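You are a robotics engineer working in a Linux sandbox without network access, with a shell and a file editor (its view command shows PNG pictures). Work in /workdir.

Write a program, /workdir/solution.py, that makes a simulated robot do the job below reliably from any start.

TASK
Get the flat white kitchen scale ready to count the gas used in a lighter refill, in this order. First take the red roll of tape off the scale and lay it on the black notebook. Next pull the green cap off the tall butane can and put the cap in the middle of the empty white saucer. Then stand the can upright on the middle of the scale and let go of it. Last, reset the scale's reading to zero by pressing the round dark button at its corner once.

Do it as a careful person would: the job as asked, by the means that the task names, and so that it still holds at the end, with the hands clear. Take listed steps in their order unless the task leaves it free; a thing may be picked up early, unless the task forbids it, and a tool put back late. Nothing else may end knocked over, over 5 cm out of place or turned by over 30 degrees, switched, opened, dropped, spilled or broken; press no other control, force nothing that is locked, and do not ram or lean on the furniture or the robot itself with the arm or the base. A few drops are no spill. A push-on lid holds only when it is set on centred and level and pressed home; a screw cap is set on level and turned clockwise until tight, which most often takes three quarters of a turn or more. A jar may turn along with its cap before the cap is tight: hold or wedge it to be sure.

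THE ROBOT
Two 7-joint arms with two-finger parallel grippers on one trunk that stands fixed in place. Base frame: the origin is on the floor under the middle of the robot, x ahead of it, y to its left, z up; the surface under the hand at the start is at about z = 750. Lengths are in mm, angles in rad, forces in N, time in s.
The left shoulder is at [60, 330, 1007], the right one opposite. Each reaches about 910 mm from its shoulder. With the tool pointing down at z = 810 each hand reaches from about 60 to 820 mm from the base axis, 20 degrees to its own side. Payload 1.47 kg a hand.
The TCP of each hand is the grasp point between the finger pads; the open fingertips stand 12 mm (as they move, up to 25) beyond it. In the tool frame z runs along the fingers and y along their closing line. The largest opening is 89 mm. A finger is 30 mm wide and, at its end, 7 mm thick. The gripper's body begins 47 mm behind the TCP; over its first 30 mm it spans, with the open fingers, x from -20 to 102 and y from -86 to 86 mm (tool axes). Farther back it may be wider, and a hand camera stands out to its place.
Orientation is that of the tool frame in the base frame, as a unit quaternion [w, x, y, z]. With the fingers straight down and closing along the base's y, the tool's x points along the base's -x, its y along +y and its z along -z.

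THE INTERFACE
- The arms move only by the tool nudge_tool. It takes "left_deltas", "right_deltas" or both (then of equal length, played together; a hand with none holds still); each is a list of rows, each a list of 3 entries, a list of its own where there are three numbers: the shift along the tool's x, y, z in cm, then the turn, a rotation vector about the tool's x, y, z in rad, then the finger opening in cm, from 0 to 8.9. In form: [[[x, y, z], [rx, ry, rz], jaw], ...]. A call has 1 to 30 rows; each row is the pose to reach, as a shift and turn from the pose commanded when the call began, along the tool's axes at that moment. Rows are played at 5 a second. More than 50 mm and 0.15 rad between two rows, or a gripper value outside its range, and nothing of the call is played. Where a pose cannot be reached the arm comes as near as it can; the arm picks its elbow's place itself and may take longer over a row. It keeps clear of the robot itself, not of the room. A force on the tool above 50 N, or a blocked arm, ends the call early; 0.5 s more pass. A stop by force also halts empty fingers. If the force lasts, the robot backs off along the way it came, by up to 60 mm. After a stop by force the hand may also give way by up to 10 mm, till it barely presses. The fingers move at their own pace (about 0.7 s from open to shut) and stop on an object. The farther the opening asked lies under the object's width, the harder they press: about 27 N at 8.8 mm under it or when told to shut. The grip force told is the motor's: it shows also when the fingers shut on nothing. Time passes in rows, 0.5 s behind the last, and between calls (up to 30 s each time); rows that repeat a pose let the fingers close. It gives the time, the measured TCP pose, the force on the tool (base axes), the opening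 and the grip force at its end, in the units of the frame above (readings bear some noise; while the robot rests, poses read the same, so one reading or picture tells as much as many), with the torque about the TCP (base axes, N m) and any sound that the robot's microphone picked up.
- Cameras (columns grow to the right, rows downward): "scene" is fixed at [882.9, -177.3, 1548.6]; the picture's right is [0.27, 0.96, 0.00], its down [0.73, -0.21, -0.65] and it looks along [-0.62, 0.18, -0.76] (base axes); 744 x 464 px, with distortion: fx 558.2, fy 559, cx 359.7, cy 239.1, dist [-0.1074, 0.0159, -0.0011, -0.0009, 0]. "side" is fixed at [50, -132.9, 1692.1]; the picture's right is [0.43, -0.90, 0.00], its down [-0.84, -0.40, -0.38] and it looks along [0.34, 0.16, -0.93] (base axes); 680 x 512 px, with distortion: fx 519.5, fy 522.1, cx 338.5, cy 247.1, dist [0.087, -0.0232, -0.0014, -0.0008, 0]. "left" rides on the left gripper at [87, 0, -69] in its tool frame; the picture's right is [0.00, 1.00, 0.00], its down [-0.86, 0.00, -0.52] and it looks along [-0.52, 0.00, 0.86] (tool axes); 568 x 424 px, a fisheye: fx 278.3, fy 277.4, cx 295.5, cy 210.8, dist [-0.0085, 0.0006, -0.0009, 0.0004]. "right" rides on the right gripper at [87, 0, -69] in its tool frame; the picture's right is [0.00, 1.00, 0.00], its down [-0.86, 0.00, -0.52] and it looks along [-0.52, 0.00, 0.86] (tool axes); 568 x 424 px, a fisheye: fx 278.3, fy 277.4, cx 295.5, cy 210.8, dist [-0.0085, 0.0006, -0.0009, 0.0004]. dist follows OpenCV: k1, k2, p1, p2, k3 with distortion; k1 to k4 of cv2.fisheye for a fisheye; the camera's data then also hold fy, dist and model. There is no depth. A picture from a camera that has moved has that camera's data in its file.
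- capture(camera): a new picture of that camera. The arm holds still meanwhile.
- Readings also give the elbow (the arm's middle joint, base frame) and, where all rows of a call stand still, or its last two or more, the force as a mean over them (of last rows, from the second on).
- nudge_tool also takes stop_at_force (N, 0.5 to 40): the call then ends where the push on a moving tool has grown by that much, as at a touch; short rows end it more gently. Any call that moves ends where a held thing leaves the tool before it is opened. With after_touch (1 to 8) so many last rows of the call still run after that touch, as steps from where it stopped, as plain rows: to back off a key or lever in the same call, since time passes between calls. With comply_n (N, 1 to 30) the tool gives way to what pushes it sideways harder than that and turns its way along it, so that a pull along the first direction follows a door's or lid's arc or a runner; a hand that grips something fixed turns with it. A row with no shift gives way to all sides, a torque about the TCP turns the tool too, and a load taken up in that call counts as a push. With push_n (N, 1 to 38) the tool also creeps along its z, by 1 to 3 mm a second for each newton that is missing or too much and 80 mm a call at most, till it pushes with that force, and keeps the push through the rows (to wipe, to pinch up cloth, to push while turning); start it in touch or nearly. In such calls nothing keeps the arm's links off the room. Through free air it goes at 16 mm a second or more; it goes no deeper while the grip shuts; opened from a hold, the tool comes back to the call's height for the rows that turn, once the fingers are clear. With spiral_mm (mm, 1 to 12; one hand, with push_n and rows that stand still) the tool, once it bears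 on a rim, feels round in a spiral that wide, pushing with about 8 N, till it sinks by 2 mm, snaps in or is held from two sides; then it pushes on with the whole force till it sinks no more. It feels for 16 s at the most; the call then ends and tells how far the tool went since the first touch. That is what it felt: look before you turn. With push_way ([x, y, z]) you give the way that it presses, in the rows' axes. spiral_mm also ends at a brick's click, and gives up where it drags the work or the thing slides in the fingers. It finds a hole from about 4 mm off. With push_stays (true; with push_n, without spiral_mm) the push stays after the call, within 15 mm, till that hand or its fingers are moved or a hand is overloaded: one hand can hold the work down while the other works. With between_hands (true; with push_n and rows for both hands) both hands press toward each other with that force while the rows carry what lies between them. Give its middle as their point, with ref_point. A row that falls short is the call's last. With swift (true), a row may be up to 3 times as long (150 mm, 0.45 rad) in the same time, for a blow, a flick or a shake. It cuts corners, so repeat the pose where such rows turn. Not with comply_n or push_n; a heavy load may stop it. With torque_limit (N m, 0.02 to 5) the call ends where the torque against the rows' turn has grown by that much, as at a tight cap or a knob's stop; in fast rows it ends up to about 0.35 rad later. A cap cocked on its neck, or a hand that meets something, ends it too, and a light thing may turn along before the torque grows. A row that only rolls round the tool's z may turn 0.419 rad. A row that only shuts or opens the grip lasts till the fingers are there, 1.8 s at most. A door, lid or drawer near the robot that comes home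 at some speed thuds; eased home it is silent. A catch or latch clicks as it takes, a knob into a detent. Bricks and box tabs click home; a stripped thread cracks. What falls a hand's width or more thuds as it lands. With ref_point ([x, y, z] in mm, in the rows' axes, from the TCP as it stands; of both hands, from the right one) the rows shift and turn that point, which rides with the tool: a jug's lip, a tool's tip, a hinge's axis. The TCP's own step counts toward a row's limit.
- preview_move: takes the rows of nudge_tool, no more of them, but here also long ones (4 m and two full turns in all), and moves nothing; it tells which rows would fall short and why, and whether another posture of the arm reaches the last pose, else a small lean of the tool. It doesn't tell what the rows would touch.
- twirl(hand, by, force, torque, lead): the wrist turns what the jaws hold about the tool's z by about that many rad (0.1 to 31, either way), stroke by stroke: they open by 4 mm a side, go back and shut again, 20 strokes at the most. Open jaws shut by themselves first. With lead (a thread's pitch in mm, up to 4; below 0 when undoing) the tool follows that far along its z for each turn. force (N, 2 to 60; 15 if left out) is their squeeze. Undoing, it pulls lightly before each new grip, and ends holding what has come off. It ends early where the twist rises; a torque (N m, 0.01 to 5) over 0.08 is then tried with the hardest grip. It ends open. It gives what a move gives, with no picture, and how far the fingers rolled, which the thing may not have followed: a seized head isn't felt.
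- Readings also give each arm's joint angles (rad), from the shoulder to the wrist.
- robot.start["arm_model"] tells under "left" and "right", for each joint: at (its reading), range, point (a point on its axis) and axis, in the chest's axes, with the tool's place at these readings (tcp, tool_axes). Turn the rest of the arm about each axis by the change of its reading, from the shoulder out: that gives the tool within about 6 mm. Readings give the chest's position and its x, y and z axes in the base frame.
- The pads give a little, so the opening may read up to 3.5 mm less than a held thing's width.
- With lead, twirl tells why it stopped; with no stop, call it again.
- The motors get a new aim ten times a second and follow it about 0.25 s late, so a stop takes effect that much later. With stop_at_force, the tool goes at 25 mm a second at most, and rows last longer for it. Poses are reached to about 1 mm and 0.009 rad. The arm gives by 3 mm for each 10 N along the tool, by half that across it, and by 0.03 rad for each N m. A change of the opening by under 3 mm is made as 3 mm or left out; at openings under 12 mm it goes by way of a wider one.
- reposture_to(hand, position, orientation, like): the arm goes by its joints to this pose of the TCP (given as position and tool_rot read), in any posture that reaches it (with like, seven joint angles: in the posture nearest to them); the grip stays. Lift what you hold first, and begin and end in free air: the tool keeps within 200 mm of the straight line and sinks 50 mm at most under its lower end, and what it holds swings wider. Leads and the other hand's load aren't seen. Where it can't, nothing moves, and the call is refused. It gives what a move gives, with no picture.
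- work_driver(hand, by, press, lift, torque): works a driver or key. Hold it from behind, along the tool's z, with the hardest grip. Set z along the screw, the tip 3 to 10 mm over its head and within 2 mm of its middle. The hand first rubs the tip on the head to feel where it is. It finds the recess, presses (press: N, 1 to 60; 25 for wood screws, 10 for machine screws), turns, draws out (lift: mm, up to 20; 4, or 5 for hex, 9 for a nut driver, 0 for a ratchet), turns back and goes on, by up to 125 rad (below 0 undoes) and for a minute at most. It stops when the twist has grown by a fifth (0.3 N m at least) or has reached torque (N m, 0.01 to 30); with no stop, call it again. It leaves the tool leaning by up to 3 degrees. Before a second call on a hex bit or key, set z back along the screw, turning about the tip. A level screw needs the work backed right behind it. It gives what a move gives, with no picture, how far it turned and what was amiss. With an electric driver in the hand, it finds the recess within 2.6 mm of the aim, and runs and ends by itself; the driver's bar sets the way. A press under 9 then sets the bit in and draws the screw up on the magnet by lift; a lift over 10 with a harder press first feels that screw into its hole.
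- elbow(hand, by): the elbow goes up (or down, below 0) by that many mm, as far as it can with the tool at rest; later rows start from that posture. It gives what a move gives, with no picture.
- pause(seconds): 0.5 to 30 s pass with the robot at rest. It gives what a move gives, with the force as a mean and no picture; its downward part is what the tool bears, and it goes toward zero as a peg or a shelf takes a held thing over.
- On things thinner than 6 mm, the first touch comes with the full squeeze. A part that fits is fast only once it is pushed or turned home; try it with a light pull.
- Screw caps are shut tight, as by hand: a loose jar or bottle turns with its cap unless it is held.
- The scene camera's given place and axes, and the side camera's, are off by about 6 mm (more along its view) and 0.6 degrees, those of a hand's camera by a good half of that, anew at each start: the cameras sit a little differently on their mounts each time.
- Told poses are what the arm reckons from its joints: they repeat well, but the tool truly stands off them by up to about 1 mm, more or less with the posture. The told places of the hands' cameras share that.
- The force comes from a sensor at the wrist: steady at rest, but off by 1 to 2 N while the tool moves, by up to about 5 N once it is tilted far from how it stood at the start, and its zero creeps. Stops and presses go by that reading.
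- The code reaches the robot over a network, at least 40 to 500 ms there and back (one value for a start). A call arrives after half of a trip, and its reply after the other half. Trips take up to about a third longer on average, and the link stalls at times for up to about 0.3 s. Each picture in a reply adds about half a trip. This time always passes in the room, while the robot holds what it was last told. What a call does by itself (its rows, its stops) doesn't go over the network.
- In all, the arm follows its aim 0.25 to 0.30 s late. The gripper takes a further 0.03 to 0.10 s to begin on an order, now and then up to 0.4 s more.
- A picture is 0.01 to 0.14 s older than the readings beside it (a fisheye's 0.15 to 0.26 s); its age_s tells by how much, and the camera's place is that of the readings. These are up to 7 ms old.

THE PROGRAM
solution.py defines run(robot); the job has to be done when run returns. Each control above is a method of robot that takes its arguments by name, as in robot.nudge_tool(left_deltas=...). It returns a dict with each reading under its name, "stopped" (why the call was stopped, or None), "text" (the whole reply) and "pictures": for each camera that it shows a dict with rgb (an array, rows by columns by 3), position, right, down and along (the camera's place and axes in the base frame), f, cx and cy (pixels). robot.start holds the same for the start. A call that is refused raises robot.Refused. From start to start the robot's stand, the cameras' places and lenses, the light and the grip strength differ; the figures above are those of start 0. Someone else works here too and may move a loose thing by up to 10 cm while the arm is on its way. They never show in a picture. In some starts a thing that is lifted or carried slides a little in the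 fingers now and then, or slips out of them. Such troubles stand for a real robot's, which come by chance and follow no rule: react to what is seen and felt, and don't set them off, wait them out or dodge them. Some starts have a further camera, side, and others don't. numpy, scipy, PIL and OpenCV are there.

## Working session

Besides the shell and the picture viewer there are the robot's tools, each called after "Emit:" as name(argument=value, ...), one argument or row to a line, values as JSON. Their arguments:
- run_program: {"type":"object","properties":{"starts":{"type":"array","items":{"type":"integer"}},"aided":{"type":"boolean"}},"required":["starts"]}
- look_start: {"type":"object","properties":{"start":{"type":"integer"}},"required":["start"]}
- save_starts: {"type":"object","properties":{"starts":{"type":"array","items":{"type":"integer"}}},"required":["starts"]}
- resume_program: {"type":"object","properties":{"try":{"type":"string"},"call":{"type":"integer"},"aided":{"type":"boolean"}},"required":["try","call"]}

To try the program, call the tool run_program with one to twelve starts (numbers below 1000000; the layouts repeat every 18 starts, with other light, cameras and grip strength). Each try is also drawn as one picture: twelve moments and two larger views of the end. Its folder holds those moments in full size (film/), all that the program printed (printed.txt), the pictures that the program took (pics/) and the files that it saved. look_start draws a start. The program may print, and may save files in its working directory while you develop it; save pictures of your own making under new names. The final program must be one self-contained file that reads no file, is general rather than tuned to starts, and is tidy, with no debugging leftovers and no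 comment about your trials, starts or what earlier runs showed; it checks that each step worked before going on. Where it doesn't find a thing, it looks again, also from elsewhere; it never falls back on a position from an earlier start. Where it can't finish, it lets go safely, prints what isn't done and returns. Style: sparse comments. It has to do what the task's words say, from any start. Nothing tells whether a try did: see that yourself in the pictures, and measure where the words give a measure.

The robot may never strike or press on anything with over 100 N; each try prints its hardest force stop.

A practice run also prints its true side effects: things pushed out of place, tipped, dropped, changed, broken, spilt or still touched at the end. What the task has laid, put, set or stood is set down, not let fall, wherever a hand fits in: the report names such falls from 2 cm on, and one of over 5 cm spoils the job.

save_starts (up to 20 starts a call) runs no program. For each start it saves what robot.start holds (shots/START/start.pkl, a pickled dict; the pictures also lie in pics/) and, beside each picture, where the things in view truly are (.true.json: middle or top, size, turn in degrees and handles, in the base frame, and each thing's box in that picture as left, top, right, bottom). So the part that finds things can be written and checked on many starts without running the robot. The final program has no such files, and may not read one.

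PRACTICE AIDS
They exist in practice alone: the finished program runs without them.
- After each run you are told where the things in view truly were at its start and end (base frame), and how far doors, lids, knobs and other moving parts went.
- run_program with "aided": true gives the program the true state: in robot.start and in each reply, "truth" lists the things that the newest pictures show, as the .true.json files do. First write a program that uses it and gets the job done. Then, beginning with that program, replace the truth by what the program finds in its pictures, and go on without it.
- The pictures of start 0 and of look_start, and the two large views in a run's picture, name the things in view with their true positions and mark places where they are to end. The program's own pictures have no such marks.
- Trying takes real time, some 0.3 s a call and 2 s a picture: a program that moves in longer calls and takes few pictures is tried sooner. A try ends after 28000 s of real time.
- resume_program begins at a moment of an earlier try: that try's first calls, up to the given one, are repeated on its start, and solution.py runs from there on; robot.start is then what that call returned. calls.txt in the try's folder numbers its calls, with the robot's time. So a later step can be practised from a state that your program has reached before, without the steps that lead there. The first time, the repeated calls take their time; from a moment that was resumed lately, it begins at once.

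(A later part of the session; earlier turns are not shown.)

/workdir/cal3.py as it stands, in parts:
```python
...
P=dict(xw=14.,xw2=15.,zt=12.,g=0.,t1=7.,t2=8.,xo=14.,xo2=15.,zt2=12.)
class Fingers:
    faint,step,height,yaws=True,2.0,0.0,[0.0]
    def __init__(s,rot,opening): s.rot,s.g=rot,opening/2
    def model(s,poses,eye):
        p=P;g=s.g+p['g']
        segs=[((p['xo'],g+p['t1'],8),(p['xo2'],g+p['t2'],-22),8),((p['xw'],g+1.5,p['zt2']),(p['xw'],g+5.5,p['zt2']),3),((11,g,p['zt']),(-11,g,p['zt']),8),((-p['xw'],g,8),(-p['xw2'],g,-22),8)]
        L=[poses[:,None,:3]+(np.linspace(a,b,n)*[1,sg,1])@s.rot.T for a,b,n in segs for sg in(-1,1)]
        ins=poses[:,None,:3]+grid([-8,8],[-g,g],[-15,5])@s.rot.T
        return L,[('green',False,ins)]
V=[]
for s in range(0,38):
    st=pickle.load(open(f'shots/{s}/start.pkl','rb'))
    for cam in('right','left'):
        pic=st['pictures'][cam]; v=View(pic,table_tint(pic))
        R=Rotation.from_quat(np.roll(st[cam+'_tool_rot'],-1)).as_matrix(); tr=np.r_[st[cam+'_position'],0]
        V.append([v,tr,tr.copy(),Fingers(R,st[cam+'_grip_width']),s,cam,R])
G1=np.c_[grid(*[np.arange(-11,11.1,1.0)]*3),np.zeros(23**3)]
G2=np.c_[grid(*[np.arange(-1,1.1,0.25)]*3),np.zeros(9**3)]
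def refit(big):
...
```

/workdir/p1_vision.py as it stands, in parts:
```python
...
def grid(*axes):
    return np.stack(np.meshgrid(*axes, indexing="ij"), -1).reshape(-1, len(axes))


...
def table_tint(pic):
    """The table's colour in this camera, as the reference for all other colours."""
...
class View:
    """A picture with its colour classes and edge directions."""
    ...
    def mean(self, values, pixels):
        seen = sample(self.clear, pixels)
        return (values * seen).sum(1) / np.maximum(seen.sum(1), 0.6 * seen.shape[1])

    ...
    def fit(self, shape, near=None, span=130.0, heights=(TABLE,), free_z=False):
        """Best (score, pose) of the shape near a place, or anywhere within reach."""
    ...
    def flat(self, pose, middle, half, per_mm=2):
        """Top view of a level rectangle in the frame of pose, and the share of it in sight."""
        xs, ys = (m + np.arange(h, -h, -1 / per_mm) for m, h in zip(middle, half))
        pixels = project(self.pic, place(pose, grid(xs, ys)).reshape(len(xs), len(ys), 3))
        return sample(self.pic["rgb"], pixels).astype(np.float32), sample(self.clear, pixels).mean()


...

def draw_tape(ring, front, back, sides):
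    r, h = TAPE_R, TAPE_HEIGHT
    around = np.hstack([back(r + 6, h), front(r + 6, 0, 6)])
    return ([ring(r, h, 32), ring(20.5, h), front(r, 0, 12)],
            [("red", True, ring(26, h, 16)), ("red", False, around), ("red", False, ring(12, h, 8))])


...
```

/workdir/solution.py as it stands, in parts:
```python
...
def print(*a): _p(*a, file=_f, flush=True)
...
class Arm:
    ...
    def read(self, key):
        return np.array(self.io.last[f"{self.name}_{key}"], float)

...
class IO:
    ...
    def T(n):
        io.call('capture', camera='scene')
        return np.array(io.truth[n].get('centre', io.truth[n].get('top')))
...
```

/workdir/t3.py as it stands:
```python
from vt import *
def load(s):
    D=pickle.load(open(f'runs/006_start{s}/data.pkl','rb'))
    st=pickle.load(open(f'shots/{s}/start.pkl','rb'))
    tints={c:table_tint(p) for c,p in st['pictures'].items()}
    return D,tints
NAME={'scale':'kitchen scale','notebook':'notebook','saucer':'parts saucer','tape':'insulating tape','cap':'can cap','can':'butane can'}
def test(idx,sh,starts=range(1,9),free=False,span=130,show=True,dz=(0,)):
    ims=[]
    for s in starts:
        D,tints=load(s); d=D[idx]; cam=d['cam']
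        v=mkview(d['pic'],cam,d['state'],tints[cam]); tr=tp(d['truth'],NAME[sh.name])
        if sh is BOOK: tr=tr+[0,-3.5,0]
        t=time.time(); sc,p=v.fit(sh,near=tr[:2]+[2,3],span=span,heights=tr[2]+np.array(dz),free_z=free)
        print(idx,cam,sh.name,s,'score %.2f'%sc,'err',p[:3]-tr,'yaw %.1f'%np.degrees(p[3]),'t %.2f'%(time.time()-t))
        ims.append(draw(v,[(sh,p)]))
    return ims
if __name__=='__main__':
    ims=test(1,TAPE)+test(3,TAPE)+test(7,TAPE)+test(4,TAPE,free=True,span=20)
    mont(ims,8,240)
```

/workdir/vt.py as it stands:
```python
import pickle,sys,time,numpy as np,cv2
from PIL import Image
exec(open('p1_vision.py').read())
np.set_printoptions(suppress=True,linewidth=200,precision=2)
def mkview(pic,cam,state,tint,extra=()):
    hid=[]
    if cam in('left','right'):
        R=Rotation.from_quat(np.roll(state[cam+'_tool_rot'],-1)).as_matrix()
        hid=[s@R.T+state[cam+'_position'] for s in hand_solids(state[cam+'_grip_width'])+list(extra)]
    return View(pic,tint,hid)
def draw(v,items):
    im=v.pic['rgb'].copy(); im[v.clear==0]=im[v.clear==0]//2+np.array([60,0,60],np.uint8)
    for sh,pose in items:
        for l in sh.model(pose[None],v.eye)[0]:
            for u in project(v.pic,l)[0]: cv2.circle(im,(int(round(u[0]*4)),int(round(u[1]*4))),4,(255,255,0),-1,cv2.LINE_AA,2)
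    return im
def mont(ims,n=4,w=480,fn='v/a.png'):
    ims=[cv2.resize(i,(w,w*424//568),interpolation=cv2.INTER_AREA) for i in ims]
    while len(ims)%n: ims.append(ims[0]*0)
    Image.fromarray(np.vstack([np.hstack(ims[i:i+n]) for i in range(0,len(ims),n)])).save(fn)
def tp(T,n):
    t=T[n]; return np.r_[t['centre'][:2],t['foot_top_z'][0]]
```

View /workdir/v/a.png

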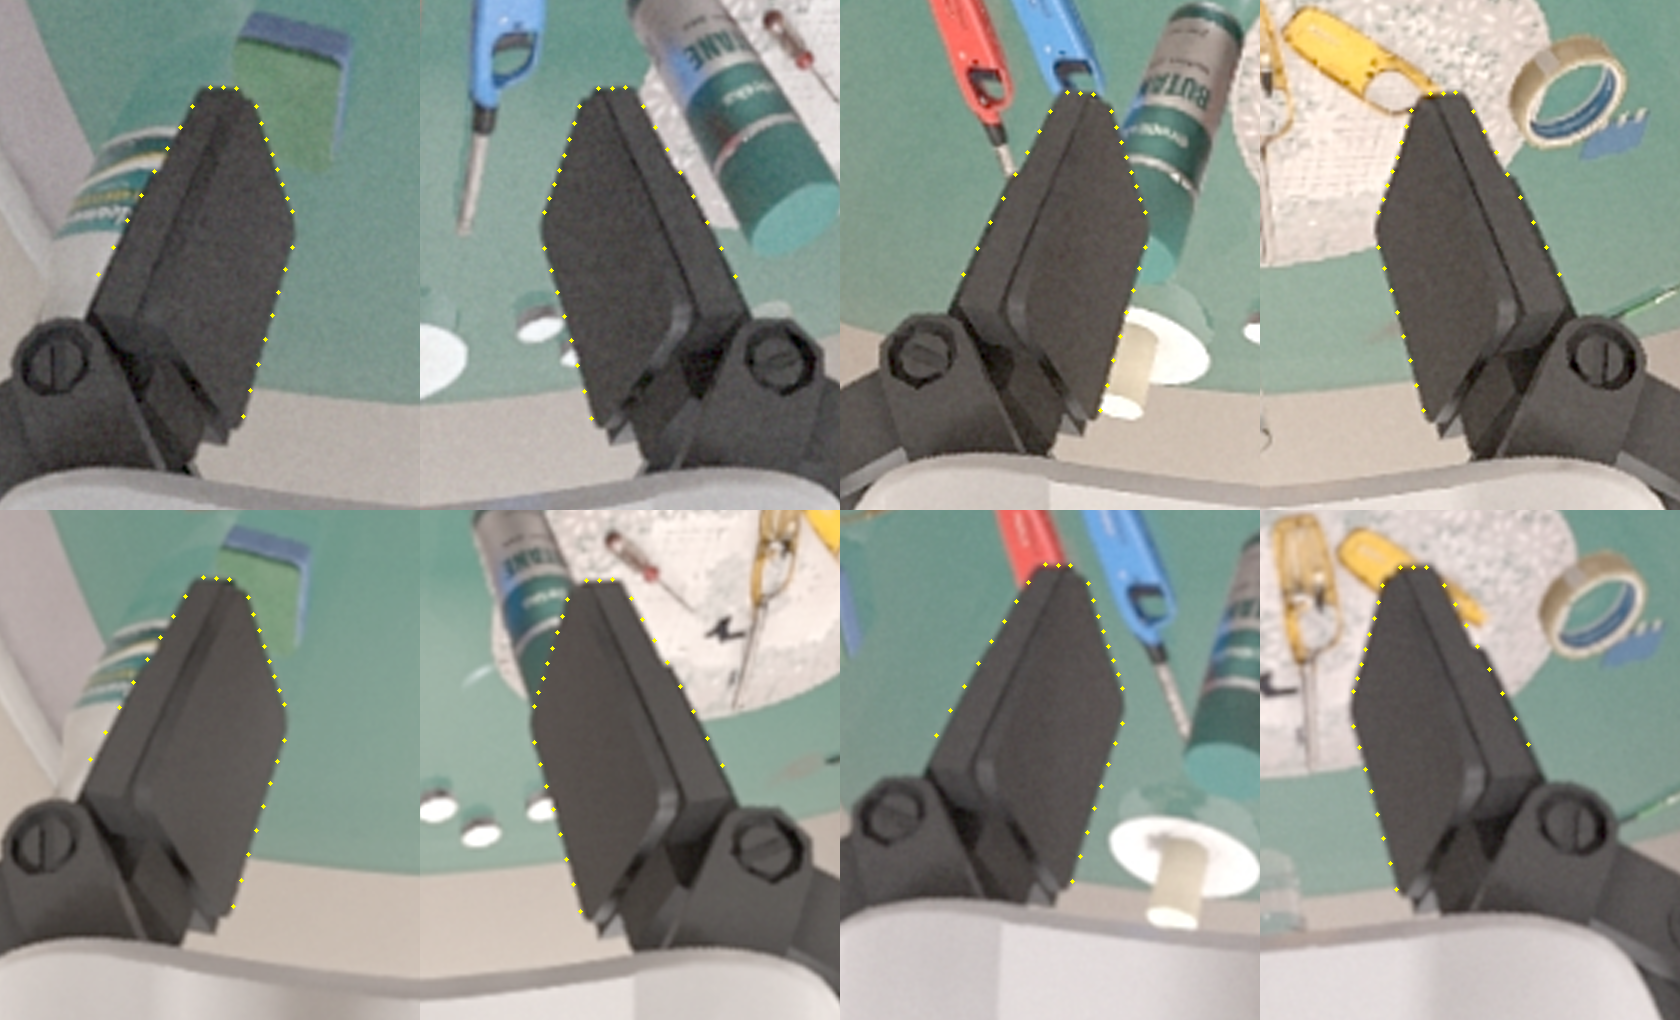

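```bash
cd /workdir && python - <<'E'
s=open('p1_vision.py').read()
s=s.replace('''def draw_tape(''','''class Fingers:
    """The outline of the open fingers as their own hand's camera sees it."""
    faint, step, height, yaws = True, 1.5, 0.0, [0.0]

    def __init__(self, axes, opening):
        gap = opening / 2 + 0.65
        edges = [((14, gap + 7.6, 8), (15.3, gap + 8.1, -22), 8), ((15, gap + 1.5, 11), (15, gap + 5.5, 11), 3),
                 ((11, gap, 12), (-11, gap, 12), 8), ((-15.2, gap, 8), (-15.4, gap, -22), 8)]
        self.lines = [np.linspace(a, b, count) * [1, sign, 1] @ axes.T
                      for a, b, count in edges for sign in (-1, 1)]
        self.pads = grid([-8, 8], [-gap, gap], [-15, 5]) @ axes.T

    def model(self, poses, eye):
        at = poses[:, None, :3]
        return [at + line for line in self.lines], [("green", False, at + self.pads)]


def draw_tape(''')
open('p1_vision.py','w').write(s)
E
cat > t7.py <<'E'
from t3 import *
E=[]
for s in range(0,38):
    st=pickle.load(open(f'shots/{s}/start.pkl','rb'))
    for cam in('right','left'):
        pic=st['pictures'][cam]; v=View(pic,table_tint(pic))
        R=Rotation.from_quat(np.roll(st[cam+'_tool_rot'],-1)).as_matrix(); tr=np.array(st[cam+'_position'])
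        t=time.time()
        sc,p=v.fit(Fingers(R,st[cam+'_grip_width']),tr[:2],12,tr[2]+np.arange(-12,13,1.5),True)
        E.append([sc,*(R.T@(p[:3]-tr)),time.time()-t])
        if 1<=s<=8: print(s,cam,np.array(E[-1]))
E=np.array(E); print(E.mean(0),E.std(0),E.min(0),E.max(0))
E
python t7.py; grep -n "HEARD\|stopped\|force" runs/006_start3/log.txt | head -20; tail -12 runs/006_start3/log.txt; ls runs/006_start3
```

```text
1 right [ 0.84 -0.09 -0.89 -0.71  0.05]
1 left [ 0.81 -1.77 -0.13  1.37  0.05]
2 right [ 0.8   1.45 -1.89  1.44  0.05]
2 left [ 0.84  1.85 -4.27  5.99  0.05]
3 right [ 0.81 -2.81 -1.33  4.39  0.05]
3 left [ 0.81  3.32 -0.31 -0.88  0.05]
4 right [ 0.83 -2.17 -0.03  0.7   0.05]
4 left [ 0.83  3.82 -2.35 -7.11  0.05]
5 right [ 0.84 -1.53 -1.63  1.63  0.05]
5 left [ 0.76  1.12  2.93 -0.69  0.06]
6 right [ 0.79  0.34 -1.68 -2.74  0.05]
6 left [ 0.78 -0.46 -1.96 -1.23  0.05]
7 right [ 0.85  3.19 -0.88  1.71  0.05]
7 left [0.77 0.39 2.56 0.19 0.05]
8 right [ 0.76 -5.53 -2.    3.28  0.05]
8 left [ 0.8  -0.83 -5.36  1.11  0.05]
[ 0.81  0.23 -0.57 -0.35  0.05] [0.03 2.51 2.25 3.94 0.  ] [ 0.73 -6.79 -5.36 -9.95  0.05] [0.88 5.86 4.11 8.39 0.07]
11:right to [ 380. -300.  775.] err [ 1.3  0.3 10. ] [-0.004 -0.002 -0.004] F [0.  0.1 0.3] w 61.6 21.0 q [ 0.86 -0.13 -0.81  2.77 -0.21  0.47 -2.9 ] stopped in row 11 (right hand): the force on the tool changed by as much as was asked; the commanded pose now lies on the row's line, as far along as the tool got [] 22.7
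33:   HEARD : pop
54:left to [410. 250. 770.] err [ 0.4  0.  12.8] [-0.004  0.005  0.007] F [-0.1  0.2  1.4] w 51.5 26.8 q [ 0.94  0.02 -0.7   2.65  0.02  0.47  1.53] stopped in row 15 (left hand): the force on the tool changed by as much as was asked; the commanded pose now lies on the row's line, as far along as the tool got [] 105.3
62:right to [418.   0. 855.] err [ 1.3  0.3 12.7] [ 0.001  0.004 -0.003] F [0.  0.5 0.2] w 51.5 27.8 q [ 0.63  0.38 -0.36  2.45  1.9   1.48 -2.79] stopped in row 7 (right hand): the force on the tool changed by as much as was asked; the commanded pose now lies on the row's line, as far along as the tool got [] 118.2
72:   HEARD : click
73:stopped in row 12 (left hand): the force on the tool changed by as much as was asked; the commanded pose now lies on the row's line, as far along as the tool got
74:left to [314. -55. 785.] err [ 0.4 -0.4  8.2] [ 0.    -0.002 -0.004] F [0.3 0.1 2.6] w 0.0 22.9 q [ 2.95 -0.72 -1.91  2.2  -0.92  0.9  -1.51] stopped in row 12 (left hand): the force on the tool changed by as much as was asked; the commanded pose now lies on the row's line, as far along as the tool got [] 146.3
left to [ 374.  195. 1020.] err [-0.9  0.   0.3] [-0.     0.006  0.004] F [ 0.   0.2 -0.3] w 0.0 22.4 q [ 1.17 -0.6  -0.61  2.32 -0.34  1.34  0.73] None [] 127.8
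left to [ 373.1  195.  1020.3] err [ 1.   0.2 -0.4] [-0.004  0.001 -0.003] F [-0.1  0.1  0.2] w 0.0 22.7 q [ 1.55 -0.8  -0.84  2.29 -0.56  1.47 -0.61] None [] 131.6
left to [ 294.   95. 1020.] err [ 0.  -0.5  0.1] [ 0.    -0.    -0.002] F [ 0.5 -0.1  0. ] w 0.0 22.6 q [ 2.06 -0.96 -0.87  2.3  -0.67  1.58 -1.68] None [] 135.3
left to [ 314.  -55. 1020.] err [0.9 0.7 0.1] [-0.004 -0.    -0.006] F [ 0.4  0.1 -0.2] w 0.0 23.2 q [ 2.62 -0.58 -1.34  1.92 -0.57  1.41 -1.7 ] None [] 137.3
left to [314. -55. 850.] err [-1.5 -1.2 -0.1] [-0.    -0.     0.004] F [0.2 0.1 0. ] w 0.0 22.9 q [ 2.83 -0.65 -1.73  2.18 -0.79  1.01 -1.59] None [] 140.1
left to [314. -55. 810.] err [-0.1 -0.4  0.1] [-0.    -0.     0.006] F [-0.1 -0.1  0.2] w 0.0 22.9 q [ 2.91 -0.7  -1.85  2.2  -0.88  0.93 -1.54] None [] 142.2
   HEARD : click
stopped in row 12 (left hand): the force on the tool changed by as much as was asked; the commanded pose now lies on the row's line, as far along as the tool got
left to [314. -55. 785.] err [ 0.4 -0.4  8.2] [ 0.    -0.002 -0.004] F [0.3 0.1 2.6] w 0.0 22.9 q [ 2.95 -0.72 -1.91  2.2  -0.92  0.9  -1.51] stopped in row 12 (left hand): the force on the tool changed by as much as was asked; the commanded pose now lies on the row's line, as far along as the tool got [] 146.3
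{'name': 'kitchen scale tare button', 'centre': [314.0, -55.0, 768.0], 'handles': [[314.0, -55.0, 769.0]], 'moves': 'slides', 'axis': [0.0, 0.0, -1.0], 'now': 1.4, 'shut_open': [0.0, 2.0]}
left to [314. -55. 850.] err [-0.3  0.1 -0.6] [0.004 0.002 0.002] F [ 0.  -0.4  0.3] w 0.0 23.1 q [ 2.82 -0.67 -1.72  2.19 -0.8   1.   -1.58] None [] 148.6
left to [ 314.  -55. 1020.] err [0.6 0.5 0.5] [ 0.004 -0.    -0.   ] F [ 0.2  0.2 -0.2] w 0.0 23.0 q [ 2.61 -0.58 -1.33  1.92 -0.56  1.4  -1.71] None [] 151.4
calls.txt
data.pkl
film
film.png
log.txt
pics
printed.txt
solution.py
```

```bash
cd /workdir && cat > t8.py <<'E'
from t3 import *
def load2(s):
    D=pickle.load(open(f'runs/006_start{s}/data.pkl','rb'))
    st=pickle.load(open(f'shots/{s}/start.pkl','rb'))
    tints={c:table_tint(p) for c,p in st['pictures'].items()}; off={}
    for cam in('right','left'):
        pic=st['pictures'][cam]; v=View(pic,tints[cam])
        R=Rotation.from_quat(np.roll(st[cam+'_tool_rot'],-1)).as_matrix(); tr=np.array(st[cam+'_position'])
        sc,p=v.fit(Fingers(R,st[cam+'_grip_width']),tr[:2],12,tr[2]+np.arange(-12,13,1.5),True)
        off[cam]=R.T@(tr-p[:3])
    for d in D:
        c=d['cam']
        if c in off:
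            R=Rotation.from_quat(np.roll(d['state'][c+'_tool_rot'],-1)).as_matrix()
            d['pic']['position']=d['pic']['position']+R@off[c]
    return D,tints
if __name__=='__main__':
  rows=[]
  for s in range(1,8):
    D,tints=load2(s); row=[]
    for i in (1,36,42,43,46,47):
        d=D[i];cam=d['cam']; v=mkview(d['pic'],cam,d['state'],tints[cam]); tr=tp(d['truth'],'kitchen scale')
        sc,p=v.fit(SCALE,tr[:2]); 
        if np.cos(p[3])<0: p[3]+=np.pi
        print(s,i,round(sc,2),p[:2]-tr[:2],round(np.degrees(p[3]),1),end=' | ')
        im,seen=v.flat(p+[0,0,18,0],(-86,-15),(20,55),3); row.append(im.astype(np.uint8))
    print(); rows.append(np.hstack(row))
  Image.fromarray(np.vstack(rows)).save('v/a.png')
E
python t8.py
```

```text
1 1 0.79 [-1.6 -0.6] 0.0 | 1 36 0.94 [-1.  2.] 0.4 | 1 42 0.84 [-1. -2.] -0.3 | 1 43 0.73 [-1. -1.] -0.2 | 1 46 0.77 [-1.6  0. ] -0.2 | 1 47 0.83 [-1.  0.] -0.3 | 
2 1 0.71 [ 0. -2.] 0.4 | 2 36 0.95 [-1.4  2. ] 0.3 | 2 42 0.83 [ 0. -1.] 0.0 | 2 43 0.8 [ 0. -1.] -0.2 | 2 46 0.82 [0. 0.] 0.1 | 2 47 0.83 [-0.4 -1. ] 0.1 | 
3 1 0.89 [0. 0.] 0.0 | 3 36 0.95 [0. 3.] 0.0 | 3 42 0.83 [-1.  -1.4] 0.0 | 3 43 0.72 [-1.6 -2. ] 0.1 | 3 46 0.72 [-1.4 -1. ] -0.4 | 3 47 0.82 [-1. -1.] 0.3 | 
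4 1 0.78 [ 0. -1.] 0.0 | 4 36 0.94 [1.6 4. ] 0.4 | 4 42 0.8 [-2.6 -2. ] 0.0 | 4 43 0.74 [-1.4 -2. ] -0.0 | 4 46 0.74 [-1.6 -2.4] -0.0 | 4 47 0.81 [-3.  -0.4] 0.3 | 
5 1 0.89 [ 0.4 -1. ] 0.0 | 5 36 0.93 [1.  3.4] -0.4 | 5 42 0.85 [-0.6  1.4] 0.0 | 5 43 0.76 [-0.6  0.6] -0.2 | 5 46 0.75 [-1.   0.6] -0.2 | 5 47 0.85 [-0.6  1.4] 0.0 | 
6 1 0.84 [0.  1.4] -0.3 | 6 36 0.93 [-0.6  5.4] 0.0 | 6 42 0.83 [-0.6 -2.4] -0.2 | 6 43 0.77 [-0.6 -1. ] -0.4 | 6 46 0.76 [-0.6 -1. ] -0.2 | 6 47 0.83 [-1. -1.] -0.4 | 
7 1 0.84 [0. 0.] -0.3 | 7 36 0.95 [2. 2.] 0.4 | 7 42 0.83 [-2.   0.4] 0.3 | 7 43 0.73 [-1.4  1. ] 0.0 | 7 46 0.75 [-1.6  0. ] -0.4 | 7 47 0.82 [-2.   0.4] 0.3 | 
```

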